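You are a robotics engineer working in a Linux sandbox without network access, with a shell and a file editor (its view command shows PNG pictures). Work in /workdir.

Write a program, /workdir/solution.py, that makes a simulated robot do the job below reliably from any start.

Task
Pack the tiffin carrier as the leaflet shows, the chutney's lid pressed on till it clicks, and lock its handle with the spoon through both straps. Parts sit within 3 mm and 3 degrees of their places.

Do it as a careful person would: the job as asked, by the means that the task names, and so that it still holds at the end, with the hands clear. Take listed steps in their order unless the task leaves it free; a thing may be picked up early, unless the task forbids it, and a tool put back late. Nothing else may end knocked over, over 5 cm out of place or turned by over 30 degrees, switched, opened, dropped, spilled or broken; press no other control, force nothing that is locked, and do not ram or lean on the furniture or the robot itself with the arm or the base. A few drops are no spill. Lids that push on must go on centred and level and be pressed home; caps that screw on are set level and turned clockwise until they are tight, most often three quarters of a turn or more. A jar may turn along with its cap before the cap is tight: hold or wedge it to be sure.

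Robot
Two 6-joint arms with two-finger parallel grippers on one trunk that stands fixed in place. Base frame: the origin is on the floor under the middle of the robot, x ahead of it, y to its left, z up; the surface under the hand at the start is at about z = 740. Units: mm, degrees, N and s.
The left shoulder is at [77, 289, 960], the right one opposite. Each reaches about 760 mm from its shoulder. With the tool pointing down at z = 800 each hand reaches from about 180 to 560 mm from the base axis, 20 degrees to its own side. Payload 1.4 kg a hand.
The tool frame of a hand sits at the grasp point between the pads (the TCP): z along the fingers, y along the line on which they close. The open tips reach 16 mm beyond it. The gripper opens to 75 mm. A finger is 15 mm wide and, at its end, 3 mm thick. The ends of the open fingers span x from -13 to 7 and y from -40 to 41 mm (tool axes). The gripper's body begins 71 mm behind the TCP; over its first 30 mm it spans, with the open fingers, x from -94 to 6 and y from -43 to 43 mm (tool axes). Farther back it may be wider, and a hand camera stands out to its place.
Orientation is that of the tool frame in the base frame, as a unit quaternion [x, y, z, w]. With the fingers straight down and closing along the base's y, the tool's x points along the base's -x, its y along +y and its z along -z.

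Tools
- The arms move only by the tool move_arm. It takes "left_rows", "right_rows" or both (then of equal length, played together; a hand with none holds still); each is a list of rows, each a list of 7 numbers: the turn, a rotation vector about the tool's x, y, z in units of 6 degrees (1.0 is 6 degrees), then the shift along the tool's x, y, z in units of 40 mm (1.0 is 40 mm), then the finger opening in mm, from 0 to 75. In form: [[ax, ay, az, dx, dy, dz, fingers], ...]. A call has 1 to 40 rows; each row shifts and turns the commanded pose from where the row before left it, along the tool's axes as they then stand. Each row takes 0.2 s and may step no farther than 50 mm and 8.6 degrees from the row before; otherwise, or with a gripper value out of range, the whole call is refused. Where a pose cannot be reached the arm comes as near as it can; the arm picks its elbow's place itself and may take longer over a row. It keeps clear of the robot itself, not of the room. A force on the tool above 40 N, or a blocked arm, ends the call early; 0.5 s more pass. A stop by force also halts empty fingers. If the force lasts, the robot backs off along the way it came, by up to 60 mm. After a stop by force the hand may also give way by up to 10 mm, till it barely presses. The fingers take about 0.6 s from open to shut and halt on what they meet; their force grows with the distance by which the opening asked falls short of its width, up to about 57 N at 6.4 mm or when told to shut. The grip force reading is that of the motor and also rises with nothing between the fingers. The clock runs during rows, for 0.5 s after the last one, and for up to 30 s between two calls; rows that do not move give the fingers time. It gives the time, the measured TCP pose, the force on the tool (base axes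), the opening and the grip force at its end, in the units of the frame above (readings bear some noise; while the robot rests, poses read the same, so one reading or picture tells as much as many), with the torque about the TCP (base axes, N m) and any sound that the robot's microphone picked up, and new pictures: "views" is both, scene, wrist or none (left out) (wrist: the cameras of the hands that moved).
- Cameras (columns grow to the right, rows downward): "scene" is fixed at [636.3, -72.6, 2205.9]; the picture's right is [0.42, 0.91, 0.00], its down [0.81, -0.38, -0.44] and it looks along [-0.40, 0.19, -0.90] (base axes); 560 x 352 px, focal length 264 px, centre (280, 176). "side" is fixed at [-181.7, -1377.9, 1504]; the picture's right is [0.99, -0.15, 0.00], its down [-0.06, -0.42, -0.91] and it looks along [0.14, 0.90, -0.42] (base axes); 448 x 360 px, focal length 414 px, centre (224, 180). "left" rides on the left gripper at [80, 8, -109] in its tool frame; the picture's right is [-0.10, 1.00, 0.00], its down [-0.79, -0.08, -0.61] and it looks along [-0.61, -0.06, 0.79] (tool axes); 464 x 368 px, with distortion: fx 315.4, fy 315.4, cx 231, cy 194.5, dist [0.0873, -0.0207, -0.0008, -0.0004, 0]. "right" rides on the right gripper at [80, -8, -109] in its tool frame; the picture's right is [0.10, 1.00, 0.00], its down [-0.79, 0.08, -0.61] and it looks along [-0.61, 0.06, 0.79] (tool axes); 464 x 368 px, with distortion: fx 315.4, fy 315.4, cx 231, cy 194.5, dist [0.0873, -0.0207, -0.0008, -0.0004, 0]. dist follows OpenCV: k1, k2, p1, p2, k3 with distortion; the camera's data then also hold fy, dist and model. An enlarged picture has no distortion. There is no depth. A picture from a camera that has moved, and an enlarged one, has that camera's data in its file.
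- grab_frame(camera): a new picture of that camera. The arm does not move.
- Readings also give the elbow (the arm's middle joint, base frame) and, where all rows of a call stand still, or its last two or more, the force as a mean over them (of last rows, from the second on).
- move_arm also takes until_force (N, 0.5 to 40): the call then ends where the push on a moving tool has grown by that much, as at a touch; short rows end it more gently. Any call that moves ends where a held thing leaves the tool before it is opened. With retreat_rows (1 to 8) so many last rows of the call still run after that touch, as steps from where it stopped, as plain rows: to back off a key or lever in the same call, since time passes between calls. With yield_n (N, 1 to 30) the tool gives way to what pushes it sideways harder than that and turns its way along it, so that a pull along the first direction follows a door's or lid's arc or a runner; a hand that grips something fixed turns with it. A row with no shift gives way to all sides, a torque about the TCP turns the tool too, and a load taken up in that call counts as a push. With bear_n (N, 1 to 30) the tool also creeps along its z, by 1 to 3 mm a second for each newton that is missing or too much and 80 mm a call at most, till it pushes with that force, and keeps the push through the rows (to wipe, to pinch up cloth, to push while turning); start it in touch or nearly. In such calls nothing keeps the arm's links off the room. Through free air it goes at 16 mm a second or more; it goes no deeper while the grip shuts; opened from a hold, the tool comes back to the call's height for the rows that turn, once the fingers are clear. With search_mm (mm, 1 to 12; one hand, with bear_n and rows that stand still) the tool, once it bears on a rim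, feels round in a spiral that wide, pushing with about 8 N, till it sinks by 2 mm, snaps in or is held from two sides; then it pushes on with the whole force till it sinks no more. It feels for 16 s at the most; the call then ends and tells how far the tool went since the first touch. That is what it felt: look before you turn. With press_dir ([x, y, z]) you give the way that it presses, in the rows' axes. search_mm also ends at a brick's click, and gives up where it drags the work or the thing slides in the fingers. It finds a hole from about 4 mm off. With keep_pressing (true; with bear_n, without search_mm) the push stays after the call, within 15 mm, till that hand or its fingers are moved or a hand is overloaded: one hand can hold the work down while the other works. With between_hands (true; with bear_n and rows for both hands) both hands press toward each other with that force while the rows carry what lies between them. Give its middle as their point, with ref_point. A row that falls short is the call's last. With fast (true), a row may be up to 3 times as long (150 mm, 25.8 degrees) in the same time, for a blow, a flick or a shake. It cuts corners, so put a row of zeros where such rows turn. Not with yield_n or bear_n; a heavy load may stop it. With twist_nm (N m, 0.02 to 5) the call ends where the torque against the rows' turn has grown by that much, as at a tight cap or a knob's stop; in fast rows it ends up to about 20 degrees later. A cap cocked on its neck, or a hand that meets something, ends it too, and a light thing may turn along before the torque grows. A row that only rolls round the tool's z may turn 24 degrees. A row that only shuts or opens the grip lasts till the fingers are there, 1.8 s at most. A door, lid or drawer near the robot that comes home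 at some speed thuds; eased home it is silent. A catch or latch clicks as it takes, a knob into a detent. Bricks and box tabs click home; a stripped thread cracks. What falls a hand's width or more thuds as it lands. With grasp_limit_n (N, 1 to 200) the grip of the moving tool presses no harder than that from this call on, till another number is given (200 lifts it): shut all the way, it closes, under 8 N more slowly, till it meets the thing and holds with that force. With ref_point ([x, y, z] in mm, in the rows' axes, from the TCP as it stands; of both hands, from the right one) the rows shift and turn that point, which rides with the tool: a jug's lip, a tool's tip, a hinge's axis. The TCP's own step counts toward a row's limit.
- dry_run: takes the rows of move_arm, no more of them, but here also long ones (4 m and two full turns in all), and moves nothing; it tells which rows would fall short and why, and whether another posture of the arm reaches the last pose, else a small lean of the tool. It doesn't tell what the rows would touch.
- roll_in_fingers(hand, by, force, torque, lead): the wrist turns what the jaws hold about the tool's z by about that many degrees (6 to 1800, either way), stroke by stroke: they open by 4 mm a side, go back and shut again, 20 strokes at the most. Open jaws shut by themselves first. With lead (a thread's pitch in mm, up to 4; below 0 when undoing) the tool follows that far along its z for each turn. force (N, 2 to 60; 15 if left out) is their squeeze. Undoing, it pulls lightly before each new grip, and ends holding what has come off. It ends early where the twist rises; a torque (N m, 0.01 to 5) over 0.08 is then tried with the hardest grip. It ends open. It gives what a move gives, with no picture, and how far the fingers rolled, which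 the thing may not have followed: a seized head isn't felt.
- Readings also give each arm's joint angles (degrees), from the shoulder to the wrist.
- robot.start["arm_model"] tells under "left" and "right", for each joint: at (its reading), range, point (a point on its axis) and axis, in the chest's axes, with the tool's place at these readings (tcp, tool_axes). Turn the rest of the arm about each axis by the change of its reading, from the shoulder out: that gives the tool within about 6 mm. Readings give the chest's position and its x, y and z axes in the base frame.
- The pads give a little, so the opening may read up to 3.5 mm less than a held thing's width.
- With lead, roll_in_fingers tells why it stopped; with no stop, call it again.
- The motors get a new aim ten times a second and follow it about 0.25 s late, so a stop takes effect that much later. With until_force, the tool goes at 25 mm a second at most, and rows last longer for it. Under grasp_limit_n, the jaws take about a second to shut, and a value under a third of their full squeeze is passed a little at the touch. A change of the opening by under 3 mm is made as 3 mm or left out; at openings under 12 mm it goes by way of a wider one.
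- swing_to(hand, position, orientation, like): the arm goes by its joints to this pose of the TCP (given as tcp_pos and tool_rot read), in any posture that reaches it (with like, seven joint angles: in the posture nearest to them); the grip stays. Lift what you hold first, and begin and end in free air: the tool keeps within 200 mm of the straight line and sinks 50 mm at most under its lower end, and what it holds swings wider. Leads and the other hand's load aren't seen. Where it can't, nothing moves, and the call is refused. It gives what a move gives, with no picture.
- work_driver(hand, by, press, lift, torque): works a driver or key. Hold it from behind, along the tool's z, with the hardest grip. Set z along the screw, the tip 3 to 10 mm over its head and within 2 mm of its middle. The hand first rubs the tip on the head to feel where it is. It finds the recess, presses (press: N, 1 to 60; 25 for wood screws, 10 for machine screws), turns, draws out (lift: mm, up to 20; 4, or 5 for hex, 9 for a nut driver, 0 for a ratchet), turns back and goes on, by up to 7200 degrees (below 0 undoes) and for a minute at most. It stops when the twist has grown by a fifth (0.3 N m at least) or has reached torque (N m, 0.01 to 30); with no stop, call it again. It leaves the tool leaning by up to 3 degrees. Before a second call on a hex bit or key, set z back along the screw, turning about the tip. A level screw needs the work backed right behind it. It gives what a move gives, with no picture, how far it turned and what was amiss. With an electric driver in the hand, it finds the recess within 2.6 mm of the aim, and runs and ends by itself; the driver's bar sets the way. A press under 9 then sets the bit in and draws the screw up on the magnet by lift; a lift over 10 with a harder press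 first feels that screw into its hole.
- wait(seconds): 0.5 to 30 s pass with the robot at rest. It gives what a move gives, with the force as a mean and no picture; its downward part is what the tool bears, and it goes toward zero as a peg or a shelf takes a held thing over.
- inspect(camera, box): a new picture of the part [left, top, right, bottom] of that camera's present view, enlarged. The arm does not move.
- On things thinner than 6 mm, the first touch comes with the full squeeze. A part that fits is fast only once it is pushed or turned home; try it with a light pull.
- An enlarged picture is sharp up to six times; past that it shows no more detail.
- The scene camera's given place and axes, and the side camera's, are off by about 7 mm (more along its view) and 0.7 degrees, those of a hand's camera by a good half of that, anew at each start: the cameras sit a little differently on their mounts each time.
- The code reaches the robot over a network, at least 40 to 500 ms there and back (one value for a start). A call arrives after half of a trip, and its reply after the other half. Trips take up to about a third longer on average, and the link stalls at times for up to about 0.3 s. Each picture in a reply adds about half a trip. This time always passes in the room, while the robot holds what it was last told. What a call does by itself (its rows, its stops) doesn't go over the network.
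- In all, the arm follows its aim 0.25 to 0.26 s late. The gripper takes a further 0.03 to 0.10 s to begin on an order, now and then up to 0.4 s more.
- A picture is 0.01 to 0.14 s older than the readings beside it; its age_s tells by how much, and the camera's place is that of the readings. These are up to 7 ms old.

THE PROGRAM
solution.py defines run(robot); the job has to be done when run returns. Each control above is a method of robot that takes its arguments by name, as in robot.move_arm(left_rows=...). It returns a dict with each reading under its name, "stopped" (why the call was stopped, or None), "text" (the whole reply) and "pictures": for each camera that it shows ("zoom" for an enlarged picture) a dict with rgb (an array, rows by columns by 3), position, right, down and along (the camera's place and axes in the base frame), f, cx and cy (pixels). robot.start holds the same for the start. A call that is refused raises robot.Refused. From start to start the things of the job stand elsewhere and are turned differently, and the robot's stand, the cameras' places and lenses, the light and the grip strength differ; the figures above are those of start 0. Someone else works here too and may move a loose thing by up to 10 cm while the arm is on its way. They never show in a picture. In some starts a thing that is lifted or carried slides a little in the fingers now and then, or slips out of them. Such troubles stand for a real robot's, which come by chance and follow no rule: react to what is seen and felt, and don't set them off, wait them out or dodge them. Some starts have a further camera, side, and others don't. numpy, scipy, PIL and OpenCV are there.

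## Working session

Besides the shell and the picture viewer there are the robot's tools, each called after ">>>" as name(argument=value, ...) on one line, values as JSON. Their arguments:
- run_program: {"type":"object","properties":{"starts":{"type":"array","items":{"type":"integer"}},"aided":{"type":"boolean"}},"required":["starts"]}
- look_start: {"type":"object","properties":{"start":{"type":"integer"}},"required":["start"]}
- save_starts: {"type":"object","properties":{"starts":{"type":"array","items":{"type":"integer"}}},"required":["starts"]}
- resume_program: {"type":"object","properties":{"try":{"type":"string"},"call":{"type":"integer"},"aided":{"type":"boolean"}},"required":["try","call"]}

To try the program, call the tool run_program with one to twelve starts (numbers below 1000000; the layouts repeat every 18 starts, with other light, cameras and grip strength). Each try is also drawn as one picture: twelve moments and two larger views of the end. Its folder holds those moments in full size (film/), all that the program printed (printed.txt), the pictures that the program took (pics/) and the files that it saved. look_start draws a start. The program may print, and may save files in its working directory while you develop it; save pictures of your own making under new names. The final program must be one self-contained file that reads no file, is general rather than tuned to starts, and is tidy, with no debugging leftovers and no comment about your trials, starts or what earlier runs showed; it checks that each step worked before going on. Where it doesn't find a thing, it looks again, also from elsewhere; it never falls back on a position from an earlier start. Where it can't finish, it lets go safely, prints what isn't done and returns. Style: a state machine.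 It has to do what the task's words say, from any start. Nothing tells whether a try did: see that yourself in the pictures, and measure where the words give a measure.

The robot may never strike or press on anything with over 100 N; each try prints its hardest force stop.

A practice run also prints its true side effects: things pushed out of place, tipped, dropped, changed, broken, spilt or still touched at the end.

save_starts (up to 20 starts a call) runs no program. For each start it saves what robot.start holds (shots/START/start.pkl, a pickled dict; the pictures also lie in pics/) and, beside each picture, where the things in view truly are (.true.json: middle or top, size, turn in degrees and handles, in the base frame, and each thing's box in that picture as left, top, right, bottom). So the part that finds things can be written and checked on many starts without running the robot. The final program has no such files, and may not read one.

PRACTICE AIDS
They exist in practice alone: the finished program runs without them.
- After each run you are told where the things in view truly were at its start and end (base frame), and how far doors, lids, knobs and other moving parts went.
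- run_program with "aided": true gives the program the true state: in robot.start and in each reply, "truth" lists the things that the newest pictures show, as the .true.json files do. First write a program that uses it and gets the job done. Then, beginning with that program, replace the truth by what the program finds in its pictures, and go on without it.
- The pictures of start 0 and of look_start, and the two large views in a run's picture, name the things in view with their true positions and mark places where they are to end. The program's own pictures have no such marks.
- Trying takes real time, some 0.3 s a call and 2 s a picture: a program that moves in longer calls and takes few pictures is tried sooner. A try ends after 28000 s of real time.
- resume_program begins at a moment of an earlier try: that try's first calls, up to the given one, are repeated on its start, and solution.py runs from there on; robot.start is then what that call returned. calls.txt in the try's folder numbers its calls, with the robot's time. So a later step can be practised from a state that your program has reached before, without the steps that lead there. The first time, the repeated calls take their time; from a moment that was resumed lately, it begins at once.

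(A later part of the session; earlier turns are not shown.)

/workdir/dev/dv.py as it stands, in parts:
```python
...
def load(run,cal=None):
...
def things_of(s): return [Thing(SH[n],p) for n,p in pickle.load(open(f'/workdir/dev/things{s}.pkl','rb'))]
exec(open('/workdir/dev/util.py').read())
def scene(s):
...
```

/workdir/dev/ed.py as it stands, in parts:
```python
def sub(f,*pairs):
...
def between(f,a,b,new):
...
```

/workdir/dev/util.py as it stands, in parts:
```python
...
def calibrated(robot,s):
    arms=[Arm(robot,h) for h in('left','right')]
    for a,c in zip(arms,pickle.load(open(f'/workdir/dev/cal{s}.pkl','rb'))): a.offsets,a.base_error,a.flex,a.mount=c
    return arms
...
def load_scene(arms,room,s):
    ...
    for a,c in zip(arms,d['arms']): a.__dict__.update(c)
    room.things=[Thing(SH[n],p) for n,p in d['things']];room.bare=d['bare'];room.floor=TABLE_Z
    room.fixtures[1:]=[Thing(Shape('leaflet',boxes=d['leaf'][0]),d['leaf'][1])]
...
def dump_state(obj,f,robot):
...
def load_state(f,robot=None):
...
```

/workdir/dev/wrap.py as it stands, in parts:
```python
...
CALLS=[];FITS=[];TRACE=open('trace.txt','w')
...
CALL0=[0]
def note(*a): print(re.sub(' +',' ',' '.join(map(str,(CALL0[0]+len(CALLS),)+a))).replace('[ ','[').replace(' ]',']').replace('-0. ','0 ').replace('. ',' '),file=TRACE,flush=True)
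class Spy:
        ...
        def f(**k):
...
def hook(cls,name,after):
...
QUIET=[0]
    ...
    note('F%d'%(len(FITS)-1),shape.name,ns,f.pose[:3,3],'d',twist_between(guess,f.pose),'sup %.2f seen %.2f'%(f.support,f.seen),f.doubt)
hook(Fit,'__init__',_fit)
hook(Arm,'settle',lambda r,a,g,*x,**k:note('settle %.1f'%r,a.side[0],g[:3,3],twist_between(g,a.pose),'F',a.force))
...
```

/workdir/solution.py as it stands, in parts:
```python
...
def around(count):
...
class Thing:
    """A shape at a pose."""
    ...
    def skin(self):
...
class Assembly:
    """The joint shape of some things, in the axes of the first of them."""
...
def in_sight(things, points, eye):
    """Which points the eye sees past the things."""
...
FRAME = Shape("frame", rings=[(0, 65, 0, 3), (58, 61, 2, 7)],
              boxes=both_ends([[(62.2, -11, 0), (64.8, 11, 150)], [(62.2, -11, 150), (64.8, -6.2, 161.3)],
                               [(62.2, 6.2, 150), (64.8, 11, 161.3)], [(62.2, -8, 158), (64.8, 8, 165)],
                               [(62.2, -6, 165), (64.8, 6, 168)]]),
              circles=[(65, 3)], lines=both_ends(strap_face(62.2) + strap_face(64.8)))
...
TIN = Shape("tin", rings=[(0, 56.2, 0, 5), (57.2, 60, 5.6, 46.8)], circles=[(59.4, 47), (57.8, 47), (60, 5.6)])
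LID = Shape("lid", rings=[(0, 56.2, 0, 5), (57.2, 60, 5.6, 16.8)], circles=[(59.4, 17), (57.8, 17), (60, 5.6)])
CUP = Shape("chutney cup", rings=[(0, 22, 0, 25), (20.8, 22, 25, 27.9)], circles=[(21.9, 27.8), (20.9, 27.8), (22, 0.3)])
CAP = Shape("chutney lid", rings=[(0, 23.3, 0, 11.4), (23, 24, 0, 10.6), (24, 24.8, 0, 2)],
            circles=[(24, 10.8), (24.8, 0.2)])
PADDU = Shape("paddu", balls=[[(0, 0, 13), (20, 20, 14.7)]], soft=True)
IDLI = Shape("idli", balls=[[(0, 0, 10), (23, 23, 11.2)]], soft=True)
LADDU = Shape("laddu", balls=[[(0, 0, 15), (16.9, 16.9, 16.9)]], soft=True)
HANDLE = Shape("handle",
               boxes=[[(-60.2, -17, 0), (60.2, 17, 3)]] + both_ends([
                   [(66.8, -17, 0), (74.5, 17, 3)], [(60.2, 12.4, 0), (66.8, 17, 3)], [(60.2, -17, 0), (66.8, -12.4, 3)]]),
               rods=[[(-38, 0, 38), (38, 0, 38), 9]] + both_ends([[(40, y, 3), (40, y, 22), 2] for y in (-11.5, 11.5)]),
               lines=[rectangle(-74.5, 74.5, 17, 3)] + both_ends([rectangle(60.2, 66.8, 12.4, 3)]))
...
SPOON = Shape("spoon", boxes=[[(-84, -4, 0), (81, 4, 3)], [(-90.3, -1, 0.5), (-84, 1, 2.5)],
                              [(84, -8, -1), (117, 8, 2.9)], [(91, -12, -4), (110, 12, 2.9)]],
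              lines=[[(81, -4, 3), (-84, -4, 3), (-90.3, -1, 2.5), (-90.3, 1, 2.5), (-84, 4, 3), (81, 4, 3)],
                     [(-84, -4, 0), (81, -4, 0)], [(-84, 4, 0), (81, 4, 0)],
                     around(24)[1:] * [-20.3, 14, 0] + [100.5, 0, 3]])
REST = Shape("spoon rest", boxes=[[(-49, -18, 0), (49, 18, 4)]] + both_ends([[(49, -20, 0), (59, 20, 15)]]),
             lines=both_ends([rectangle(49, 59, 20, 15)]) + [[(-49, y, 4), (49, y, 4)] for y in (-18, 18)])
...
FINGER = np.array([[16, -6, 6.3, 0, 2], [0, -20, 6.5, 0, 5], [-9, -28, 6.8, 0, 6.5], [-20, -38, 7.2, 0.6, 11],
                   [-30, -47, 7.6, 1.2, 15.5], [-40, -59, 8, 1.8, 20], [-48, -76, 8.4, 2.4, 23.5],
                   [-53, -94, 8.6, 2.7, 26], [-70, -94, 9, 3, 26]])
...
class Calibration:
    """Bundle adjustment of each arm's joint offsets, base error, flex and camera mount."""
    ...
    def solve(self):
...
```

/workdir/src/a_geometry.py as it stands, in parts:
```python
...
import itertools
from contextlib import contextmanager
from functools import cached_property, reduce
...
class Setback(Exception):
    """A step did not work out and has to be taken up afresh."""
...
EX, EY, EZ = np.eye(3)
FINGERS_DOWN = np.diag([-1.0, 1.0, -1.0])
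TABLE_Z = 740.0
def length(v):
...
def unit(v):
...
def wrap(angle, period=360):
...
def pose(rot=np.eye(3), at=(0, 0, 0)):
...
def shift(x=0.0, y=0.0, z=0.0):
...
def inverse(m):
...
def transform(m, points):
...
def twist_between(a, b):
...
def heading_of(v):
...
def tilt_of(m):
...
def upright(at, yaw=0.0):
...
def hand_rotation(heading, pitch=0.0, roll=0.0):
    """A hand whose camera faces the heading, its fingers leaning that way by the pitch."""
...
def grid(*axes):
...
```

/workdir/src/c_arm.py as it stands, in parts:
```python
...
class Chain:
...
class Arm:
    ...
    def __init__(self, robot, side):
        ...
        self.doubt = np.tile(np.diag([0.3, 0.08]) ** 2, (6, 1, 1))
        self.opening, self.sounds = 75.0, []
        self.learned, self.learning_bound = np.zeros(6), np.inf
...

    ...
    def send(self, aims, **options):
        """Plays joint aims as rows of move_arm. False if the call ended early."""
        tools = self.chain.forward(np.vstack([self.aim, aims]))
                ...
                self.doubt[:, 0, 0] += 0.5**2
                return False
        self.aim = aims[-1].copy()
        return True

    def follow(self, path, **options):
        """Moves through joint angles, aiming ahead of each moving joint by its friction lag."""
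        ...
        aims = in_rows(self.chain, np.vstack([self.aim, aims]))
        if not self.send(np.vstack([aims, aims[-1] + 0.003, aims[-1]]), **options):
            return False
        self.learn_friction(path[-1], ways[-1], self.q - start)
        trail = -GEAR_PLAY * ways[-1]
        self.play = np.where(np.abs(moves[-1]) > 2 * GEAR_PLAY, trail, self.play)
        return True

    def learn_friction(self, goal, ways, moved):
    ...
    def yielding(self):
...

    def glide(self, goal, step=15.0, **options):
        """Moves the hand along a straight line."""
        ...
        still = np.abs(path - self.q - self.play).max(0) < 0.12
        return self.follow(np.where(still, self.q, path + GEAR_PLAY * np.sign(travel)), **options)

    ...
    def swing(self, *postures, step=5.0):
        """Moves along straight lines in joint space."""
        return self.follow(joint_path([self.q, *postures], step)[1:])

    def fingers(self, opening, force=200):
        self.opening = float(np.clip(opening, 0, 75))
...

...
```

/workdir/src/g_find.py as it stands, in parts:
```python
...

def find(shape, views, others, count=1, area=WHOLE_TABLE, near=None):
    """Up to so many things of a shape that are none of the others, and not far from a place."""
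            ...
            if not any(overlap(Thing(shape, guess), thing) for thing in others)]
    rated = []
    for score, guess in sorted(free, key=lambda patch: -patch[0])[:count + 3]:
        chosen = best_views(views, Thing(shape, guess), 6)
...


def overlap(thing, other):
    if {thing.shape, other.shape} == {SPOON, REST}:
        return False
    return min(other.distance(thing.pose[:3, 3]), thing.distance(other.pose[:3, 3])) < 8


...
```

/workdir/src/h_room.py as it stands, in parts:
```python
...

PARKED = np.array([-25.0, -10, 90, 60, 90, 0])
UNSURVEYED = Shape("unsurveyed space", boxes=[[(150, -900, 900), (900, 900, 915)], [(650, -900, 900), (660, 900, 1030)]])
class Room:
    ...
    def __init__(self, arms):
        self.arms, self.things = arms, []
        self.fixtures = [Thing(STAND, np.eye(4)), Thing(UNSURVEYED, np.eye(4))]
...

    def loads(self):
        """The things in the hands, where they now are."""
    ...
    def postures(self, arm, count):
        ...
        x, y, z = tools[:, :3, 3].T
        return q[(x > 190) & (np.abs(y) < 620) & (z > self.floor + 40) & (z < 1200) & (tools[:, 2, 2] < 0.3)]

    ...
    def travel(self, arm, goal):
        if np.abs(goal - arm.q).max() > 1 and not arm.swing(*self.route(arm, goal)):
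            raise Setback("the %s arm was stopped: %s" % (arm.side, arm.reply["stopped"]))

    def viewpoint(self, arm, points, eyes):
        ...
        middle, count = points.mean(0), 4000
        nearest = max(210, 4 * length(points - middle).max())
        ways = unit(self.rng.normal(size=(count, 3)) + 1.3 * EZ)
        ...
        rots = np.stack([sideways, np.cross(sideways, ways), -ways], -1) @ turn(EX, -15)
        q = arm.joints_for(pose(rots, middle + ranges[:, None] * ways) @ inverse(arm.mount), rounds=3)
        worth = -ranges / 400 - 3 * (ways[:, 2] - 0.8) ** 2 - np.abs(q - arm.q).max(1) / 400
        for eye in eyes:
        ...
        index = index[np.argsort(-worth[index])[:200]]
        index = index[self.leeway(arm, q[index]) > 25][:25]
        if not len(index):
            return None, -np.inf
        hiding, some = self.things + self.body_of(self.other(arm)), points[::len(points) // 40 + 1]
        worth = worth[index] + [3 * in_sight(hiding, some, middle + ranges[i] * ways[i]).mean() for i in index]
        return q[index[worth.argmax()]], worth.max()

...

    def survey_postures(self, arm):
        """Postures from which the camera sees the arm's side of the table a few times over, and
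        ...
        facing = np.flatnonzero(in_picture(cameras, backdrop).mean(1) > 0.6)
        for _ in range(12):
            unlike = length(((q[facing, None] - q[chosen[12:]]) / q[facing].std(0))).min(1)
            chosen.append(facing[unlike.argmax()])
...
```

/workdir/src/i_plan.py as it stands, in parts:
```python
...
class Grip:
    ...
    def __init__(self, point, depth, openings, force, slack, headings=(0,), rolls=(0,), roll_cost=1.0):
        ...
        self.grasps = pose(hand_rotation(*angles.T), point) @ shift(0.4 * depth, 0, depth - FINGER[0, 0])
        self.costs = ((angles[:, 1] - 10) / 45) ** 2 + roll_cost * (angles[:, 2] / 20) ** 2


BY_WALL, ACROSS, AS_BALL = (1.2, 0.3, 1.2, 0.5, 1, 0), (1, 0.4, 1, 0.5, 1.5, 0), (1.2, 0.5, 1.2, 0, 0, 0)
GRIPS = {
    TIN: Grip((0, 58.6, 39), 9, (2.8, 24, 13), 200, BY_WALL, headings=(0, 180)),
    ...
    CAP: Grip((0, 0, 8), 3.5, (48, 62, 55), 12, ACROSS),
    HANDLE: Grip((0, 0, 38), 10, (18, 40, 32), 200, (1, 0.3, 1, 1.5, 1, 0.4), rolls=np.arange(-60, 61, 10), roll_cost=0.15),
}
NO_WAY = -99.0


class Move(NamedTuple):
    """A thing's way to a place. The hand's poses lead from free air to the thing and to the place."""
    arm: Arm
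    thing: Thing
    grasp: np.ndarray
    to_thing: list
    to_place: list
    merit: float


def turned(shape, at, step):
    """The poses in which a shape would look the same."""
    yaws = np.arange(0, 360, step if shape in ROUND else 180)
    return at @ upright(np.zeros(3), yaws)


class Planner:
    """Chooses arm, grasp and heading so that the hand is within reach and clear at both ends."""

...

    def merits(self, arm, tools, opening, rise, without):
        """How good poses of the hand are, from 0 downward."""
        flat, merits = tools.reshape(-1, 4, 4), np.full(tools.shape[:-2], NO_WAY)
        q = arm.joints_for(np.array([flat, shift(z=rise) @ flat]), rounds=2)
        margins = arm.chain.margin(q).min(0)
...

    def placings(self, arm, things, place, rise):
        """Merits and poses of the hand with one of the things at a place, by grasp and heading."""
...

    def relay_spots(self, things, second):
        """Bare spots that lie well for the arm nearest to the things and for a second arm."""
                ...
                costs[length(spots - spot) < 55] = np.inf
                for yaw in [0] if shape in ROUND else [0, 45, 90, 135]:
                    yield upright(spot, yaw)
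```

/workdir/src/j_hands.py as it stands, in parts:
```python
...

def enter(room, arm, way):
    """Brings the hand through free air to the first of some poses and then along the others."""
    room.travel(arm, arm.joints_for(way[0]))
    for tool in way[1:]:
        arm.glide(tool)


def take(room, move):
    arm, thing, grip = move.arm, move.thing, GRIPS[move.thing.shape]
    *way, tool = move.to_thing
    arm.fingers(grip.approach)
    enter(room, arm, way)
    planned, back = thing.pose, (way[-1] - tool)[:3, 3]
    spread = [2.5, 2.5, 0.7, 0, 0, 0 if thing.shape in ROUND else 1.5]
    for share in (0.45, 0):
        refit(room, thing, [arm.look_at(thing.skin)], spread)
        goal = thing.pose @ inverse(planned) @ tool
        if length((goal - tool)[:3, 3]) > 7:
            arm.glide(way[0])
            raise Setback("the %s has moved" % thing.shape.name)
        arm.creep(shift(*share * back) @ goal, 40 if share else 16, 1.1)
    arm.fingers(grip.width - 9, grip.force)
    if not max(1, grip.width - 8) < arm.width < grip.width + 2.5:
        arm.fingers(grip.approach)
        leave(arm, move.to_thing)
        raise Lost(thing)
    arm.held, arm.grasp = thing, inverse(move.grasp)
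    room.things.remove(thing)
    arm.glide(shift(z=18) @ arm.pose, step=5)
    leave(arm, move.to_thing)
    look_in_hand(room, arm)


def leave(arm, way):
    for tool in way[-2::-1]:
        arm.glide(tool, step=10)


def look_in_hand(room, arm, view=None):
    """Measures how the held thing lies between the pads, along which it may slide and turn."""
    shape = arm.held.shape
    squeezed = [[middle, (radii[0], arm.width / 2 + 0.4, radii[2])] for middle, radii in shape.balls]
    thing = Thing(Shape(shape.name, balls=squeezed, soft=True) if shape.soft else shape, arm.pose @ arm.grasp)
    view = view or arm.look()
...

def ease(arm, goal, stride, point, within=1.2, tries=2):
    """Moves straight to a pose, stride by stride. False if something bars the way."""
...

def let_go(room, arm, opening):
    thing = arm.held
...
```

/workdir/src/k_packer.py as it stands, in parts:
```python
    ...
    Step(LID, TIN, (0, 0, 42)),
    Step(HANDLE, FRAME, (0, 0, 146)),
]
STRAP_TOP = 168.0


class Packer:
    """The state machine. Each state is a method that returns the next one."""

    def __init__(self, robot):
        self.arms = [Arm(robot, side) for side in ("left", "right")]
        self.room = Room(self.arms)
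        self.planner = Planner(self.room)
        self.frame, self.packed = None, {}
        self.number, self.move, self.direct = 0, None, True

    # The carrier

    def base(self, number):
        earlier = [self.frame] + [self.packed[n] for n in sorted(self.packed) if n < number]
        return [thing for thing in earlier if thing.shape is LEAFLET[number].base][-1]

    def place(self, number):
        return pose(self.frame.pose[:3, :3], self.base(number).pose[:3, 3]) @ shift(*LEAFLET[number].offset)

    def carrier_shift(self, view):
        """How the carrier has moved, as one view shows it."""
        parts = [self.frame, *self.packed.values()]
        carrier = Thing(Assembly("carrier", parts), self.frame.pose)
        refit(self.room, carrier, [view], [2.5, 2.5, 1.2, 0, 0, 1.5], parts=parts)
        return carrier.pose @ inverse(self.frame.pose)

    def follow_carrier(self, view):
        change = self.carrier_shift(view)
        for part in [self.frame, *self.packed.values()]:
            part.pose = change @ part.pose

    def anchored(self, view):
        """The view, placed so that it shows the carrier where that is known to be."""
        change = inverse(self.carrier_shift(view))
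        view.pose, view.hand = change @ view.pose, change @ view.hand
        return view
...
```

```bash
cd /workdir && python3 - <<'E'
import sys; sys.path.insert(0,'dev')
from ed import *
# arm: stops raise
sub('src/c_arm.py',('"""Plays joint aims as rows of move_arm. False if the call ended early."""','"""Plays joint aims as rows of move_arm."""'),
('''                return False
        self.aim = aims[-1].copy()
        return True
''','''                raise Setback("the %s arm was stopped: %s" % (self.side, self.reply["stopped"] or "out of reach"))
        self.aim = aims[-1].copy()
'''),
('''        if not self.send(np.vstack([aims, aims[-1] + 0.003, aims[-1]]), **options):
            return False
''','''        self.send(np.vstack([aims, aims[-1] + 0.003, aims[-1]]))
'''),('''trail, self.play)
        return True
''','''trail, self.play)
'''),('def follow(self, path, **options):','def follow(self, path):'),('step=15.0, **options):','step=15.0):'),
('return self.follow(np.where(still, self.q, path + GEAR_PLAY * np.sign(travel)), **options)','self.follow(np.where(still, self.q, path + GEAR_PLAY * np.sign(travel)))'),
('return self.follow(joint_path','self.follow(joint_path'),
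('self.opening, self.sounds = 75.0, []','self.opening, self.way_back = 75.0, []'),
('''    def fingers(self''','''    def bear(self, rest, point, force):
        """From joint angles at which a point of the hand touches something, winds up the joints'
        springs so that the point pushes with a force."""
        jac = self.chain.jacobian(self.link_angles(rest), transform(self.pose_at(rest), point))
        aim = rest + np.degrees(jac[:3]).T @ force / 1000 / STIFFNESS
        self.send(in_rows(self.chain, np.linspace(self.aim, aim, 6)[[0, 1, 2, 3, 4, 5, 5, 5]]))

    def fingers(self'''))
sub('src/h_room.py',('''        if np.abs(goal - arm.q).max() > 1 and not arm.swing(*self.route(arm, goal)):
            raise Setback("the %s arm was stopped: %s" % (arm.side, arm.reply["stopped"]))
''','''        if np.abs(goal - arm.q).max() > 1:
            arm.swing(*self.route(arm, goal), step=3 if arm.held else 5)

    def park(self):
        for arm in self.arms:
            if not arm.held:
                self.travel(arm, PARKED)
'''),('nearest = max(210, 4 * length(points - middle).max())','nearest = np.clip(3.4 * length(points - middle).max(), 200, 360)'),
('''        worth = worth[index] + [3 * in_sight(hiding, some, middle + ranges[i] * ways[i]).mean() for i in index]
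''','''        seen = [in_sight(hiding, some, camera[:3, 3]) & in_picture(camera, some) for camera in cameras[index]]
        worth = worth[index] + 3 * np.mean(seen, axis=1)
'''),('''        q = arm.joints_for(pose(rots, middle + ranges[:, None] * ways) @ inverse(arm.mount), rounds=3)
''','''        cameras = pose(rots, middle + ranges[:, None] * ways)
        q = arm.joints_for(cameras @ inverse(arm.mount), rounds=3)
'''),('''[:200]]
        index = index[self.leeway(arm, q[index]) > 25][:25]''','''[:400]]
        index = index[self.leeway(arm, q[index]) > 25][:40] if len(index) else index'''),
('''    def survey_postures(self, arm):''','''    def views_of(self, points, count, earlier=()):
        """Pictures of some points from different sides, taken by whichever hands are empty."""
        views = []
        for _ in range(count + 3):
            eyes = [view.pose[:3, 3] for view in [*earlier, *views]]
            options = [(*self.viewpoint(arm, points, eyes), arm) for arm in self.arms if not arm.held]
            q, _, arm = max(options, key=lambda option: option[1])
            if q is not None:
                with suppress(Setback):
                    self.travel(arm, q)
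                    views.append(arm.look_at(points))
            if len(views) == count:
                return views
        raise Setback("no hand can get a view")

    def tour(self, with_leaflet):
        """Pictures of the whole table."""
        views = []
        for arm in self.arms:
            self.park()
            for q in [] if arm.held else self.survey_postures(arm, with_leaflet):
                with suppress(Setback):
                    self.travel(arm, q)
                    views.append(arm.look())
        self.park()
        return views

    def survey_postures(self, arm, with_leaflet):'''),('        for _ in range(12):\n            unlike','        for _ in range(12 * with_leaflet):\n            unlike'),
('(z > self.floor + 40)','(z > 955)'))
sub('src/a_geometry.py',('import contextmanager','import contextmanager, suppress'))
between('src/g_find.py','def find(','    rated = []','''def likely_poses(shape, views, others, area, levels=()):
    """The patches that none of the other things accounts for, the best first."""
    levels = [TABLE_Z + 2, *levels] + [TABLE_Z + 15] * (shape is SPOON)
    free = [(score, guess) for z in levels for score, guess in patches(shape, views, area, z)
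            if not any(overlap(Thing(shape, guess), thing) for thing in others)]
    return sorted(free, key=lambda patch: -patch[0])


def find(shape, views, others, count=1, area=WHOLE_TABLE, near=None, levels=()):
    """Up to so many things of a shape that are none of the others, and not far from a place."""
''')
sub('src/g_find.py',('in sorted(free, key=lambda patch: -patch[0])[:count + 3]:','in likely_poses(shape, views, others, area, levels)[:count + 3]:'),
('''    if {thing.shape, other.shape} == {SPOON, REST}:
''','''    fits_in = other.shape in (TIN, LID, FRAME) and thing.shape.radius < 30
    if fits_in or {thing.shape, other.shape} == {SPOON, REST}:
'''))
# planner
between('src/i_plan.py','class Move(','class Planner','''class Move(NamedTuple):
    """A thing's way to a place. The hand's poses lead from free air to the thing and to the place."""
    arm: Arm
    thing: Thing
    opening: float
    grasp: np.ndarray
    to_thing: list
    to_place: list
    merit: float


def turned(shape, at, step):
    """The poses in which a shape would look the same."""
    yaws = np.arange(0, 360, step if shape in ROUND else 360 if shape is SPOON else 180)
    return at @ upright(np.zeros(3), yaws)


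''')
sub('src/i_plan.py',('''roll_cost=0.15),
}''','''roll_cost=0.15),
    SPOON: Grip((100.5, 0, 2), 5, (28, 44, 38), 200, (1, 0.3, 1, 2, 2, 2), headings=(0, 180), rolls=np.arange(-20, 21, 5)),
}'''),
('def merits(self, arm, tools, opening, rise, without):','def merits(self, arm, tools, opening, back, without):'),('shift(z=rise) @ flat','shift(*back) @ flat'))
between('src/i_plan.py','    def placings(','    def relay_spots','''    def way_to(self, arm, tools, costs, opening, back, without=None):
        """The merit of the best of some poses of the hand, and the way there, if any."""
        merits = self.merits(arm, tools, opening, back, without) - costs
        held = arm.held and Thing(arm.held.shape, arm.grasp)
        for i in np.argsort(-merits, axis=None)[:30]:
            way = merits.flat[i] > NO_WAY and self.way_out(arm, tools.reshape(-1, 4, 4)[i], opening, back, without, held)
            if way:
                return merits.flat[i], way
        return NO_WAY, None

    def onward(self, arm, place, back):
        """A way to a place for the thing in a hand, held as it is."""
        tools = turned(arm.held.shape, place, 5) @ inverse(arm.grasp)
        return self.way_to(arm, tools, 0, GRIPS[arm.held.shape].release, back)[1]

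    def pressing(self, thing):
        """An arm and a way that bring a corner of the shut fingertips onto the middle of a thing's top."""
        angles = grid(np.arange(0, 360, 10), np.arange(-20, 31, 5))
        corners = np.outer(np.sign(angles[:, 1]), 5 * EX) + FINGER[0, 0] * EZ
        tools = pose(hand_rotation(*angles.T), transform(thing.pose, thing.shape.top * EZ)) @ pose(at=-corners)
        options = [(*self.way_to(arm, tools, (angles[:, 1] / 20) ** 2, 0, 30 * EZ, thing), arm) for arm in self.room.arms]
        _, way, arm = max(options, key=lambda option: option[0])
        if not way:
            raise Setback("no hand can press on the %s" % thing.shape.name)
        return arm, way

    def placings(self, arm, things, place, back):
        """Merits and poses of the hand with one of the things at a place, by grasp and heading."""
        grip, gone = GRIPS[things[0].shape], things[0] if len(things) == 1 else None
        tools = turned(things[0].shape, place, 5) @ grip.grasps[:, None]
        return self.merits(arm, tools, grip.release, back, gone) - grip.costs[:, None], tools

    def takings(self, arm, thing, at, wanted, opening):
        """Merits and poses of the hand on a thing that stands somewhere, for the wanted grasps."""
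        tools = turned(thing.shape, at, 10) @ GRIPS[thing.shape].grasps[:, None]
        merits = np.full(tools.shape[:2], NO_WAY)
        merits[wanted] = self.merits(arm, tools[wanted], opening, 60 * EZ, thing)
        return merits, tools

    def move(self, arm, thing, placings, back, snug):
        """The best way for an arm to bring a thing to its place, if any. Snug fingers open no wider than they must."""
        grip, (placing, at_place) = GRIPS[thing.shape], placings
        opening = grip.release if snug else grip.approach
        taking, at_thing = self.takings(arm, thing, thing.pose, placing.max(1) > NO_WAY, opening + 4 * (not snug))
        for _ in range(40):
            totals = taking.max(1) + placing.max(1)
            i = totals.argmax()
            if totals[i] <= NO_WAY:
                break
            j, k = taking[i].argmax(), placing[i].argmax()
            backward = 55 * EZ if snug else 65 * unit(EZ - 2 * at_thing[i, j, :3, 2])
            to_thing = self.way_out(arm, at_thing[i, j], opening, backward, thing)
            to_place = self.way_out(arm, at_place[i, k], grip.release, back, thing,
                                    Thing(thing.shape, inverse(grip.grasps[i])))
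            if to_thing and to_place:
                return Move(arm, thing, opening, grip.grasps[i], to_thing, to_place, totals[i])
            (placing if to_thing else taking)[i, k if to_thing else j] = NO_WAY
        return None

    def best_move(self, things, placings, back):
        for snug in (False, True):
            moves = [self.move(arm, thing, options, back, snug) for arm, options in placings.items() for thing in things]
            if any(moves):
                return max(filter(None, moves), key=lambda move: move.merit)
        return None

    def plan(self, things, place, back, may_relay):
        """A move of one of the things to the place or, where that is much better, to a bare spot
        from which a hand can take it there. Also tells which of the two it is."""
        placings = {arm: self.placings(arm, things, place, back) for arm in self.room.arms}
        direct = self.best_move(things, placings, back)
        best, to_beat = direct, direct.merit + 2 if direct else NO_WAY
        if direct and not may_relay or max(merits.max() for merits, _ in placings.values()) <= to_beat:
            return direct, True
        second = max(placings, key=lambda arm: placings[arm][0].max())
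        onward = placings[second][0].max(1)
        for spot in self.relay_spots(things, second):
            taking = self.takings(second, things[0], spot, onward > onward.max() - 2, GRIPS[things[0].shape].approach + 4)[0]
            rest = (taking.max(1) + onward).max()
            if rest > to_beat:
                move = self.best_move(things, {arm: self.placings(arm, things, spot, LIFT) for arm in placings}, LIFT)
                if move and move.merit + rest > to_beat:
                    best, to_beat = move, move.merit + rest + 1
        return best, best is direct

''')
sub('src/i_plan.py',('NO_WAY = -99.0\n','NO_WAY = -99.0\nLIFT = 55 * EZ\n'),('else [0, 45, 90, 135]:','else range(0, 360 if shape is SPOON else 180, 45):'),
('''            to_thing = self.way_out(arm, at_thing[i, j], opening, backward, thing)
            to_place = self.way_out(arm, at_place[i, k], grip.release, back, thing,
                                    Thing(thing.shape, inverse(grip.grasps[i])))
''','''            held = Thing(thing.shape, inverse(grip.grasps[i]))
            to_thing = self.way_out(arm, at_thing[i, j], opening, backward, thing, held if snug else None)
            to_place = self.way_out(arm, at_place[i, k], grip.release, back, thing, held)
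'''),('backward = 55 * EZ if snug else','backward = self.room.way_off(thing.shape, thing.pose) if snug else'),
('for snug in (False, True):','for snug in (True,) if self.room.on_carrier(things[0].pose) else (False, True):'))
sub('src/h_room.py',('self.arms, self.things = arms, []','self.arms, self.things, self.frame, self.bare = arms, [], None, None'),
('''    def loads(self):''','''    def on_carrier(self, at):
        return length((at - self.frame.pose)[:2, 3]) < 55

    def way_off(self, shape, at):
        """The straight move that frees a thing from where it sits."""
        if not self.on_carrier(at):
            return LIFT
        if shape is SPOON:
            return (180 - (at - self.frame.pose)[:3, 3] @ at[:3, 0]) * at[:3, 0]
        if shape in (TIN, LID, HANDLE):
            return (self.frame.pose[2, 3] + FRAME.top + 12 - at[2, 3]) * EZ
        return 35 * EZ if shape is CAP else LIFT

    def loads(self):'''),('PARKED =','LIFT = 55 * EZ\nPARKED ='))
sub('src/i_plan.py',('LIFT = 55 * EZ\n',''),
('''def onward(self, arm, place, back):''','def onward(self, arm, place):'),
('''        tools = turned(arm.held.shape, place, 5) @ inverse(arm.grasp)
        return self.way_to(arm, tools, 0, GRIPS[arm.held.shape].release, back)[1]''','''        shape = arm.held.shape
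        tools = turned(shape, place, 5) @ inverse(arm.grasp)
        return self.way_to(arm, tools, 0, GRIPS[shape].release, self.room.way_off(shape, place))[1]'''),
('def plan(self, things, place, back, may_relay):','def plan(self, things, place, may_relay):'),
('''        placings = {arm: self.placings(arm, things, place, back) for arm in self.room.arms}''','''        back = self.room.way_off(things[0].shape, place)
        placings = {arm: self.placings(arm, things, place, back) for arm in self.room.arms}'''))
between('src/j_hands.py','def enter(','def look_in_hand','''def enter(room, arm, way):
    """Brings the hand through free air to the first of some poses and then along the others."""
    room.travel(arm, arm.joints_for(way[0]))
    arm.way_back = way[:1]
    for tool in way[1:]:
        arm.glide(tool)
        arm.way_back.append(tool)


def leave(arm):
    """Takes the hand back into free air by the way it came."""
    if arm.way_back:
        with arm.yielding():
            ease(arm, arm.way_back[-1], 30, within=2.5, tries=1)
    while arm.way_back:
        arm.glide(arm.way_back.pop(), step=10)


def take(room, move):
    arm, thing, grip = move.arm, move.thing, GRIPS[move.thing.shape]
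    *way, tool = move.to_thing
    arm.fingers(move.opening)
    enter(room, arm, way)
    planned, back = thing.pose, unit((way[-1] - tool)[:3, 3])
    spread = [2.5, 2.5, 0.7, 0, 0, 0 if thing.shape in ROUND else 1.5]
    for distance in (30, 0):
        refit(room, thing, [arm.look_at(thing.skin)], spread)
        goal = thing.pose @ inverse(planned) @ tool
        if length((goal - tool)[:3, 3]) > 7:
            raise Setback("the %s has moved" % thing.shape.name)
        arm.way_back[-1] = thing.pose @ inverse(planned) @ way[-1]
        if distance:
            arm.creep(shift(*distance * back) @ goal, 40, 1.1)
    with arm.yielding():
        if not ease(arm, goal, 16, within=1.1, tries=4):
            raise Lost(thing)
    arm.fingers(grip.width - 9, grip.force)
    if not grip.holds(arm.width):
        arm.fingers(move.opening)
        raise Lost(thing)
    arm.held, arm.grasp = thing, inverse(move.grasp)
    room.things.remove(thing)
    if not room.on_carrier(thing.pose):
        arm.glide(shift(z=15) @ arm.pose, step=5)
    leave(arm)
    look_in_hand(room, arm)


''')
sub('src/i_plan.py',('''roll_cost * (angles[:, 2] / 20) ** 2
''','''roll_cost * (angles[:, 2] / 20) ** 2

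    def holds(self, width):
        return max(1, self.width - 8) < width < self.width + 2.5
'''))
sub('src/j_hands.py',('def ease(arm, goal, stride, point, within','def ease(arm, goal, stride, point=(0, 0, 0), within'))
between('src/k_packer.py','    Step(HANDLE',None,'''    Step(HANDLE, FRAME, (0, 0, 146)),
    Step(SPOON, FRAME, (0, 0, 150)),
]
KIT = {FRAME: 1, TIN: 3, LID: 1, HANDLE: 1, REST: 1, SPOON: 1, CUP: 1, CAP: 1, PADDU: 4, LADDU: 2, IDLI: 3}
MOST_SETBACKS = 8     # at one step
MOST_PLACINGS = 3     # of a part that lies only a little off its place
SPOON_TIP = np.array([-90.3, 0, 1.5])


class Packer:
    """The state machine. Each state is a method that returns the next one."""

    def __init__(self, robot):
        self.robot, self.arms = robot, [Arm(robot, side) for side in ("left", "right")]
        self.room = Room(self.arms)
        self.planner = Planner(self.room)
        self.packed, self.missing, self.survey_views = {}, [], []
        self.number, self.move, self.direct, self.goal, self.way = 0, None, True, None, None
        self.setbacks, self.placings, self.relays = Counter(), Counter(), Counter()
        self.clicked = False

    # The carrier

    def base(self, number):
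        earlier = [self.room.frame] + [self.packed[n] for n in sorted(self.packed) if n < number]
        return [thing for thing in earlier if thing.shape is LEAFLET[number].base][-1]

    def place(self, number):
        """A part's place; halfway between where its base and the frame would have it."""
        frame, base = self.room.frame.pose, self.base(number)
        middle = base.pose[:3, 3] + (frame - base.pose)[:3, 3] * [0.5, 0.5, 0] * (base.shape is not CUP)
        return pose(frame[:3, :3], middle) @ shift(*LEAFLET[number].offset)

    def parts(self):
        return [self.room.frame, *self.packed.values()]

    def top(self):
        """The uppermost of frame, tins and lid."""
        return max((part for part in self.parts() if part.shape in (FRAME, TIN, LID)), key=lambda part: part.pose[2, 3])

    def carrier_shift(self, view):
        """How the carrier has moved, as one view shows it."""
        carrier = Thing(Assembly("carrier", self.parts()), self.room.frame.pose)
        try:
            refit(self.room, carrier, [view], [2.5, 2.5, 1.2, 0, 0, 1.5], parts=self.parts())
        except Lost:
            raise Lost(self.room.frame) from None
        return carrier.pose @ inverse(self.room.frame.pose)

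    def shift_carrier(self, change):
        for thing in [thing for thing in self.room.things if self.room.on_carrier(thing.pose)]:
            thing.pose = change @ thing.pose

    def anchor(self, views):
        """Places views so that they show the carrier where that is thought to be."""
        for view in views:
            change = inverse(self.carrier_shift(view))
            view.pose, view.hand = change @ view.pose, change @ view.hand

    def landmarks(self):
        """The points of the carrier that matter for the present step."""
        shape, top = LEAFLET[self.number].shape, self.top()
        rim = transform(top.pose, 60 * around(24) + top.shape.rings[-1][3] * EZ)
        straps = transform(self.room.frame.pose, grid([-63.5, 63.5], [-11, 11], np.linspace(150, FRAME.top, 6)))
        return np.vstack([rim, straps]) if shape.radius > 30 else rim

    # States

    def run(self):
        state = self.survey
        while state:
            state = self.step(state)

    def step(self, state):
        try:
            return state()
        except (Setback, self.robot.Refused) as setback:
            print("Setback:", setback)
            self.setbacks[self.number] += 1
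            if isinstance(setback, Lost):
                self.forget(setback.thing)
            return self.recover if self.setbacks[self.number] < 2 * MOST_SETBACKS else self.report

    def survey(self):
        """Calibrates the arms and finds everything on the table."""
        room, views = self.room, self.survey_views
        views += room.tour(with_leaflet=True)
        calibration = Calibration(self.arms, views)
        calibration.solve()
        for arm in self.arms:
            arm.table_colour = table_colour([view for view in views if view.arm is arm])
        things = []
        for shape, count in KIT.items():
            things += find(shape, views, things, count, near=things[0].pose[:3, 3] if things and shape is not TIN else None)
            if not things:
                raise Setback("the frame is not to be seen")
        level = levelling(things)
        for arm in self.arms:
            arm.levelling = level
        room.things = [Thing(t.shape, upright(transform(level, t.pose[:3, 3]), heading_of(t.pose[:3, 0]))) for t in things]
        room.frame, room.floor, room.bare = room.things[0], TABLE_Z, bare_spots(views, things)
        room.fixtures[1:] = [find_leaflet(calibration.points, room.rng)]
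        self.missing = [(shape, None) for shape, count in KIT.items() if shape is not REST
                        for _ in range(count - sum(thing.shape is shape for thing in things))]
        return self.orient

    def orient(self):
        """Settles from which of its two like sides the carrier is to take the spoon."""
        def ease_of(at):
            place, spoon = at @ shift(*LEAFLET[-1].offset), Thing(SPOON, at)
            back = self.room.way_off(SPOON, place)
            return max(self.planner.placings(arm, [spoon], place, back)[0].max() for arm in self.arms) - 1.5 * at[1, 0]

        self.room.frame.pose = max(turned(FRAME, self.room.frame.pose, 180), key=ease_of)
        return self.choose

    def choose(self):
        """Plans the move for the first step that is not done."""
        room, waiting = self.room, [n for n in range(len(LEAFLET)) if n not in self.packed]
        if self.missing:
            return self.search
        room.park()
        if not waiting:
            return self.report
        self.number = waiting[0]
        shape, place = LEAFLET[self.number].shape, self.place(self.number)
        loose = [thing for thing in room.things if thing.shape is shape and thing not in self.parts()]
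        nearest = min(loose, key=lambda thing: length((thing.pose - place)[:3, 3]))
        if room.on_carrier(nearest.pose):
            loose = [nearest]
        self.move, self.direct = self.planner.plan(loose, place, may_relay=self.relays[self.number] < 2)
        if not self.move:
            raise Lost(nearest)
        self.way = self.move.to_place
        self.goal = place if self.direct else self.way[-1] @ inverse(self.move.grasp)
        return self.fetch

    def fetch(self):
        take(self.room, self.move)
        return self.sight if self.direct else self.bring

    def sight(self):
        """Measures the carrier with the hand that is about to put something on it."""
        room, arm, points = self.room, self.move.arm, self.landmarks()
        room.park()
        if arm.held.shape is SPOON:
            view, = room.views_of(points, 1)
            room.park()
        else:
            room.travel(arm, room.sighting(arm, self.place(self.number) @ inverse(self.goal) @ self.way[0], points))
            view = arm.look_at(points)
        self.shift_carrier(self.carrier_shift(view))
        if arm.held.shape is CAP:
            refit(room, self.base(self.number), [view], [1.5, 1.5, 0.3, 0, 0, 0])
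        change, self.goal = self.place(self.number) @ inverse(self.goal), self.place(self.number)
        moved = length(twist_between(self.way[-1], change @ self.way[-1])) > 6
        self.way = self.planner.onward(arm, self.goal) if moved else [change @ tool for tool in self.way]
        return self.bring if self.way else self.put_aside

    def put_aside(self):
        """Finds a bare spot for the held thing."""
        arm, self.direct = self.move.arm, False
        for self.goal in self.planner.relay_spots(self.room.loads(), arm):
            self.way = self.planner.onward(arm, self.goal)
            if self.way:
                return self.bring
        raise Setback("there is no spot for the %s" % arm.held.shape.name)

    def bring(self):
        """Brings the held thing to where its straight way into its place begins."""
        room, arm = self.room, self.move.arm
        enter(room, arm, self.way[:-1])
        look_in_hand(room, arm)
        if length(twist_between(self.way[-1], hand_for(arm, self.goal, self.way[-1]))) > 6:
            leave(arm)
            self.way = self.planner.onward(arm, self.goal)
            raise Setback("the %s has slid in the fingers" % arm.held.shape.name)
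        return self.thread if self.direct and arm.held.shape is SPOON else self.lower

    def watch(self, points):
        """Measures with the other hand's camera how the held thing lies to the carrier."""
        arm = self.move.arm
        views = self.room.views_of(points, 2)
        self.room.park()
        self.anchor(views)
        refit(self.room, *self.room.loads(), views, [1.5, 1.5, 1.5, 1.5, 1.5, 1.5], arm.pose)
        arm.grasp = inverse(arm.pose) @ arm.held.pose

    def lower(self):
        room, arm = self.room, self.move.arm
        shape, point = arm.held.shape, arm.grasp[:3, 3]
        if self.direct and self.placings[self.number] and not shape.soft:
            self.watch(np.vstack([self.landmarks(), room.loads()[0].skin[::8]]))
        self.placings[self.number] += self.direct
        goal, rise = hand_for(arm, self.goal, self.way[-1]), (self.way[-2] - self.way[-1])[2, 3]
        arm.way_back[-1] = shift(z=rise) @ goal
        arm.creep(shift(z=rise - 7) @ goal, 20, 0.8, point)
        with arm.yielding():
            if not ease(arm, shift(z=10) @ goal, 20, point):
                raise Setback("the %s is held up" % shape.name)
            arm.settle(shift(z=10) @ goal, 0.8, point, tries=5)
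            ease(arm, shift(z=0 if shape.soft else -1.5) @ goal, 20, point, within=1, tries=4 if shape.soft else 1)
        let_go(room, arm)
        return self.press if self.direct and shape is CAP else self.check

    def thread(self):
        """Pushes the spoon through the straps' holes, with a look before each of them."""
        room, arm, way = self.room, self.move.arm, self.goal[:3, 0]

        def hand(tip_x, z=2.3):
            return shift(*(tip_x - SPOON_TIP[0]) * way + z * EZ) @ self.goal @ inverse(arm.grasp)

        self.placings[self.number] += 1
        arm.creep(hand(82), 20, 1.2, transform(arm.grasp, SPOON_TIP))
        for strap, before, after in ((63.5, 82, -52), (-63.5, -52, SPOON_TIP[0])):
            self.watch(transform(self.goal, grid(before + np.arange(-5, 50, 10), [-8, 8], [4, 14])))
            tip = transform(arm.grasp, SPOON_TIP)
            arm.way_back[-1] = hand(88)
            with arm.yielding():
                arm.creep(hand(strap + 7), 20, 0.7, tip)
                if not (ease(arm, hand(strap - 10), 9, tip, 1.2, 3) and ease(arm, hand(after), 16, tip, 1.2, 3)):
                    raise Setback("the spoon is held up")
        with arm.yielding():
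            arm.settle(hand(SPOON_TIP[0], 0.8), 0.7, tries=6)
        let_go(room, arm)
        return self.check

    def press(self):
        """Presses on the middle of the chutney's lid, harder and harder, until it clicks."""
        room, cap = self.room, self.move.thing
        self.move.arm.fingers(75)
        room.park()
        arm, way = self.planner.pressing(cap)
        planned = cap.pose
        arm.fingers(0, 10)
        enter(room, arm, way[:-1])
        refit(room, cap, [arm.look_at(cap.skin)], [1.5, 1.5, 1, 0, 0, 0])
        touch = cap.pose @ inverse(planned) @ way[-1]
        point = transform(inverse(touch) @ cap.pose, CAP.top * EZ)
        arm.creep(shift(z=6) @ touch, 30, 0.9, point)
        with arm.yielding():
            arm.glide(touch, step=3)
        rest = arm.q
        for force in range(4, 34, 4):
            arm.bear(rest, point, -force * EZ)
            self.clicked |= "click" in arm.reply["text"]
            if self.clicked:
                break
        arm.bear(rest, point, 0 * EZ)
        leave(arm)
        arm.fingers(75)
        return self.check

    def check(self):
        """Looks where the thing has come to lie, and whether those beside it still are in their places."""
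        room, thing = self.room, self.move.thing
        self.move.arm.fingers(75)
        thing.pose = upright(transform(thing.pose, thing.shape.middle * EZ) - thing.shape.middle * EZ, heading_of(thing.pose[:3, 0]))
        if not self.direct:
            self.relays[self.number] += 1
            return self.choose
        beside = {n: t for n, t in self.packed.items() if thing.shape.radius < 30 and t.pose[2, 3] > self.top().pose[2, 3]}
        tops = [t.skin[t.shape.skin[:, 2] > 0.7 * t.shape.top][::4] for t in [thing, *beside.values()]]
        views = room.views_of(np.vstack([self.landmarks(), *tops]), 2)
        self.shift_carrier(self.carrier_shift(views[0]))
        self.anchor(views[1:])
        self.packed[self.number] = thing
        for number, part in {self.number: thing, **beside}.items():
            tilt = 0 if part.shape.soft else 1.5
            if part.shape is not CUP or thing.shape is not CAP:
                refit(room, part, views, [2, 2, 1.5, tilt, tilt, 0 if part.shape in ROUND else 1.5])
        for number, part in {self.number: thing, **beside}.items():
            off = max(length((part.pose - self.place(number))[:3, 3]), 1.4 * tilt_of(part.pose))
            if off > (2.4 if self.placings[number] < MOST_PLACINGS else 6) and not (self.clicked and part.shape in (CUP, CAP)):
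                del self.packed[number]
        return self.choose

    def forget(self, thing):
        """Notes that a thing has to be looked for."""
        if thing in self.room.things:
            self.missing.append((thing.shape, thing.pose[:3, 3]))
            if thing is not self.room.frame:
                self.room.things.remove(thing)
                self.packed = {number: part for number, part in self.packed.items() if part is not thing}

    def recover(self):
        """Backs the hands out, sees what they still hold, and takes the job up again."""
        for arm in self.arms:
            if arm.held:
                arm.fingers(arm.opening, GRIPS[arm.held.shape].force)
                if not GRIPS[arm.held.shape].holds(arm.width):
                    self.missing.append((arm.held.shape, transform(arm.pose, arm.grasp[:3, 3])))
                    arm.held = None
            leave(arm)
            if not arm.held and arm.opening < 75:
                arm.fingers(75)
        give_up = self.setbacks[self.number] >= MOST_SETBACKS
        if self.room.loads():
            if give_up or not (self.direct and self.way) or self.setbacks[self.number] % 3 == 0:
                return self.put_aside
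            return self.search if self.missing else self.sight
        return self.report if give_up else self.choose if self.room.frame else self.survey

    def search(self):
        """Looks for a thing around where it last was, then all over the table, then at what resembles it."""
        room, (shape, last), top = self.room, self.missing[-1], self.top()
        sought, level = (top.shape, top.pose[2, 3]) if shape is FRAME else (shape, self.place(self.number)[2, 3])
        others = [thing for thing in room.things if shape is not FRAME or not room.on_carrier(thing.pose)]

        def look_around(spot, radius):
            views = room.views_of(spot + radius * around(16), 3)
            area = spot[:2] + np.array([[-1], [1]]) * (radius + shape.radius + 40)
            return find(sought, views, others, 1, area, levels=[level])

        room.floor = TABLE_Z + shape.top + 5
        try:
            found = last is not None and look_around(np.r_[last[:2], TABLE_Z + shape.top / 2], 110)
            if not found:
                views = room.tour(with_leaflet=False)
                for _, guess in likely_poses(sought, views, others, WHOLE_TABLE, [level])[:4]:
                    found = found or look_around(transform(guess, sought.middle), sought.radius)
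        finally:
            room.floor = TABLE_Z
        if not found:
            raise Setback("the %s is not to be seen" % shape.name)
        self.missing.pop()
        if shape is FRAME:
            old = room.frame.pose
            new = shift(*(found[0].pose - top.pose)[:2, 3]) @ old
            self.shift_carrier(new @ inverse(old))
            turn_by = heading_of((inverse(new) @ with_straps(new, room.views_of(room.frame.skin, 3)))[:3, 0])
            self.shift_carrier(new @ upright(np.zeros(3), wrap(turn_by, 180)) @ inverse(new))
        else:
            room.things += found
        return self.sight if room.loads() else self.choose

    def report(self):
        undone = [step.shape.name for number, step in enumerate(LEAFLET) if number not in self.packed]
        print("Not done: " + ", ".join(undone) if undone else "The carrier is packed and locked.")


def run(robot):
    Packer(robot).run()
''')
sub('src/a_geometry.py',('from contextlib','from collections import Counter\nfrom contextlib'))
between('src/j_hands.py','def let_go',None,'''def let_go(room, arm):
    """Opens the fingers and draws them straight up, away from what they held."""
    thing, = room.loads()
    arm.held = None
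    room.things.append(thing)
    arm.fingers(GRIPS[thing.shape].release)
    if thing.shape is SPOON:
        arm.way_back = [shift(z=40) @ arm.pose]
    else:
        arm.way_back[-1] = shift(z=(arm.way_back[-1] - arm.pose)[2, 3]) @ arm.pose
    leave(arm)


''')
E
cat > dev/e9.py <<'E'
def run(robot):
    import json,glob,time
    cfg=json.load(open('/workdir/dev/cfg.json'))
    if 'resume' in cfg:
        p,name=load_state(sorted(glob.glob('/workdir/runs/%s*/state%04d*'%tuple(cfg['resume'])),key=os.path.getmtime)[0],robot);state=getattr(p,cfg.get('state',name));CALL0[0]=cfg['resume'][1]
        exec(cfg.get('exec',''))
    else:
        p=Packer(robot);state=p.survey
        if cfg.get('scene'):
            s=next(s for s in(0,3,4,7,8,11,13,17) if pickle.load(open(f'/workdir/shots/{s}/start.pkl','rb'))['left_tcp_pos']==robot.start['left_tcp_pos'])
            load_scene(p.arms,p.room,s);p.room.park();state=p.orient
    while state:
        n=state.__name__;QUIET[0]=n=='survey'
        p.survey_views=p.survey_views if not p.room.frame else []
        dump_state((p,n),'state%04d_%s.pkl'%(CALL0[0]+len(CALLS),n),robot)
        if n=='choose' and len(p.packed)>=cfg.get('upto',99) or sum(p.setbacks.values())>cfg.get('setbacks',99): break
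        if n=='fetch': m=p.move;note('== MOVE',p.number,m.thing.shape.name,m.arm.side[0],hpr(m.to_thing[-1]),hpr(m.to_place[-1]),'m%.1f'%m.merit,'' if p.direct else 'RELAY')
        else: note('--',n,round(time.process_time()))
        state=p.step(state)
        if n=='check' and p.direct and state==p.choose: t=p.move.thing;note('== PLACED' if p.number in p.packed else '!! OFF',transform(inverse(p.place(p.number)),t.pose[:3,3]),'t%.1f'%tilt_of(t.pose),[k for k in range(p.number) if k not in p.packed] or '')
def hpr(T):
    h,r,p=Rotation.from_matrix(T[:3,:3]@FINGERS_DOWN).as_euler('ZXY',degrees=True);return '%d,%d,%d'%(round(h),round(-p),round(r))
E
python3 - <<'E'
import sys; sys.path.insert(0,'/workdir/dev')
from ed import *
sub('dev/util.py',("room.bare=d['bare'];","room.bare=d['bare'];room.frame=room.things[0];"))
sub('dev/wrap.py',("def note(*a): print(","import builtins\ndef print(*a): note('!!',*a)\ndef note(*a): builtins.print("),("hook(Fit,","hook(Arm,'bear',lambda r,a,rest,pt,f:note('bear',f[2],transform(a.pose,pt)-transform(a.pose_at(rest),pt),a.q-rest,'F',a.force))\nhook(Fit,"))
E
cat > dev/tr.sh <<'E'
#!/bin/bash
# tr.sh RUN [ntail]
for d in /workdir/runs/$1*; do echo $d | sed 's/.*runs.//'; grep -E "${G:-==|!!}" $d/trace.txt | cut -c1-${W:-130} | sed 's/== //' | awk '/PLACED/{sub(/.*PLACED/,"");printf " ->%s",$0;next}{printf "\n%s",$0}'; echo; tail -n ${2:-3} $d/trace.txt | cut -c1-130; done
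E
echo '{"scene":1,"setbacks":4}' > dev/cfg.json; python3 dev/build.py dev/util.py dev/e9.py dev/wrap.py; python3 -m pyflakes solution.py 2>&1 | head -5
```

```text
python3.13: No module named pyflakes
```

>>> run_program(starts=[0])

```text
start 0: the program ran to its end; ended at 714 s after 284 calls; force stops 0; side effects: none; picture: runs/022_start0/film.png
truly, at the start (base frame, mm): carrier frame middle [400.0, 45.0, 824.0], turned -77.0 degrees; tiffin tin middle [242.0, 222.0, 763.0], turned 77.0 degrees; tiffin tin middle [258.0, 403.0, 763.0], turned 105.0 degrees; tiffin tin middle [424.0, 420.0, 763.0], turned 96.0 degrees; shallow tiffin lid middle [396.0, 254.0, 748.0], turned 90.0 degrees; fried paddu dumpling middle [223.0, -103.0, 757.0], turned -90.0 degrees; fried paddu dumpling middle [301.0, -208.0, 757.0], turned -8.0 degrees; fried paddu dumpling middle [393.0, -349.0, 753.0], turned -135.0 degrees; fried paddu dumpling middle [550.0, -273.0, 753.0], turned 15.0 degrees; small idli middle [297.0, -79.0, 754.0], turned 14.0 degrees; small idli middle [204.0, -273.0, 754.0], turned 3.0 degrees; small idli middle [391.0, -93.0, 754.0], turned -115.0 degrees; boondi laddu middle [376.0, -195.0, 759.0], turned 169.0 degrees; boondi laddu middle [503.0, -190.0, 755.0], turned 53.0 degrees; chutney cup middle [225.0, 79.0, 754.0], turned 62.0 degrees; carrier handle middle [558.0, 207.0, 763.0], turned 84.0 degrees
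truly, at the end (base frame, mm): carrier frame middle [400.0, 45.0, 824.0], turned -77.0 degrees; tiffin tin middle [242.0, 222.0, 763.0], turned 77.0 degrees; tiffin tin middle [399.0, 44.0, 767.0], turned -83.0 degrees; tiffin tin middle [424.0, 420.0, 763.0], turned 96.0 degrees; shallow tiffin lid middle [396.0, 254.0, 748.0], turned 90.0 degrees; fried paddu dumpling middle [382.0, 15.0, 761.0], turned -12.0 degrees; fried paddu dumpling middle [372.0, 69.0, 761.0], turned 4.0 degrees; fried paddu dumpling middle [393.0, -349.0, 753.0], turned -135.0 degrees; fried paddu dumpling middle [550.0, -273.0, 753.0], turned 15.0 degrees; small idli middle [297.0, -79.0, 754.0], turned 14.0 degrees; small idli middle [204.0, -273.0, 754.0], turned 3.0 degrees; small idli middle [391.0, -93.0, 754.0], turned -115.0 degrees; boondi laddu middle [376.0, -195.0, 759.0], turned 169.0 degrees; boondi laddu middle [503.0, -190.0, 755.0], turned 53.0 degrees; chutney cup middle [225.0, 79.0, 754.0], turned 62.0 degrees; carrier handle middle [558.0, 207.0, 763.0], turned 84.0 degrees
```

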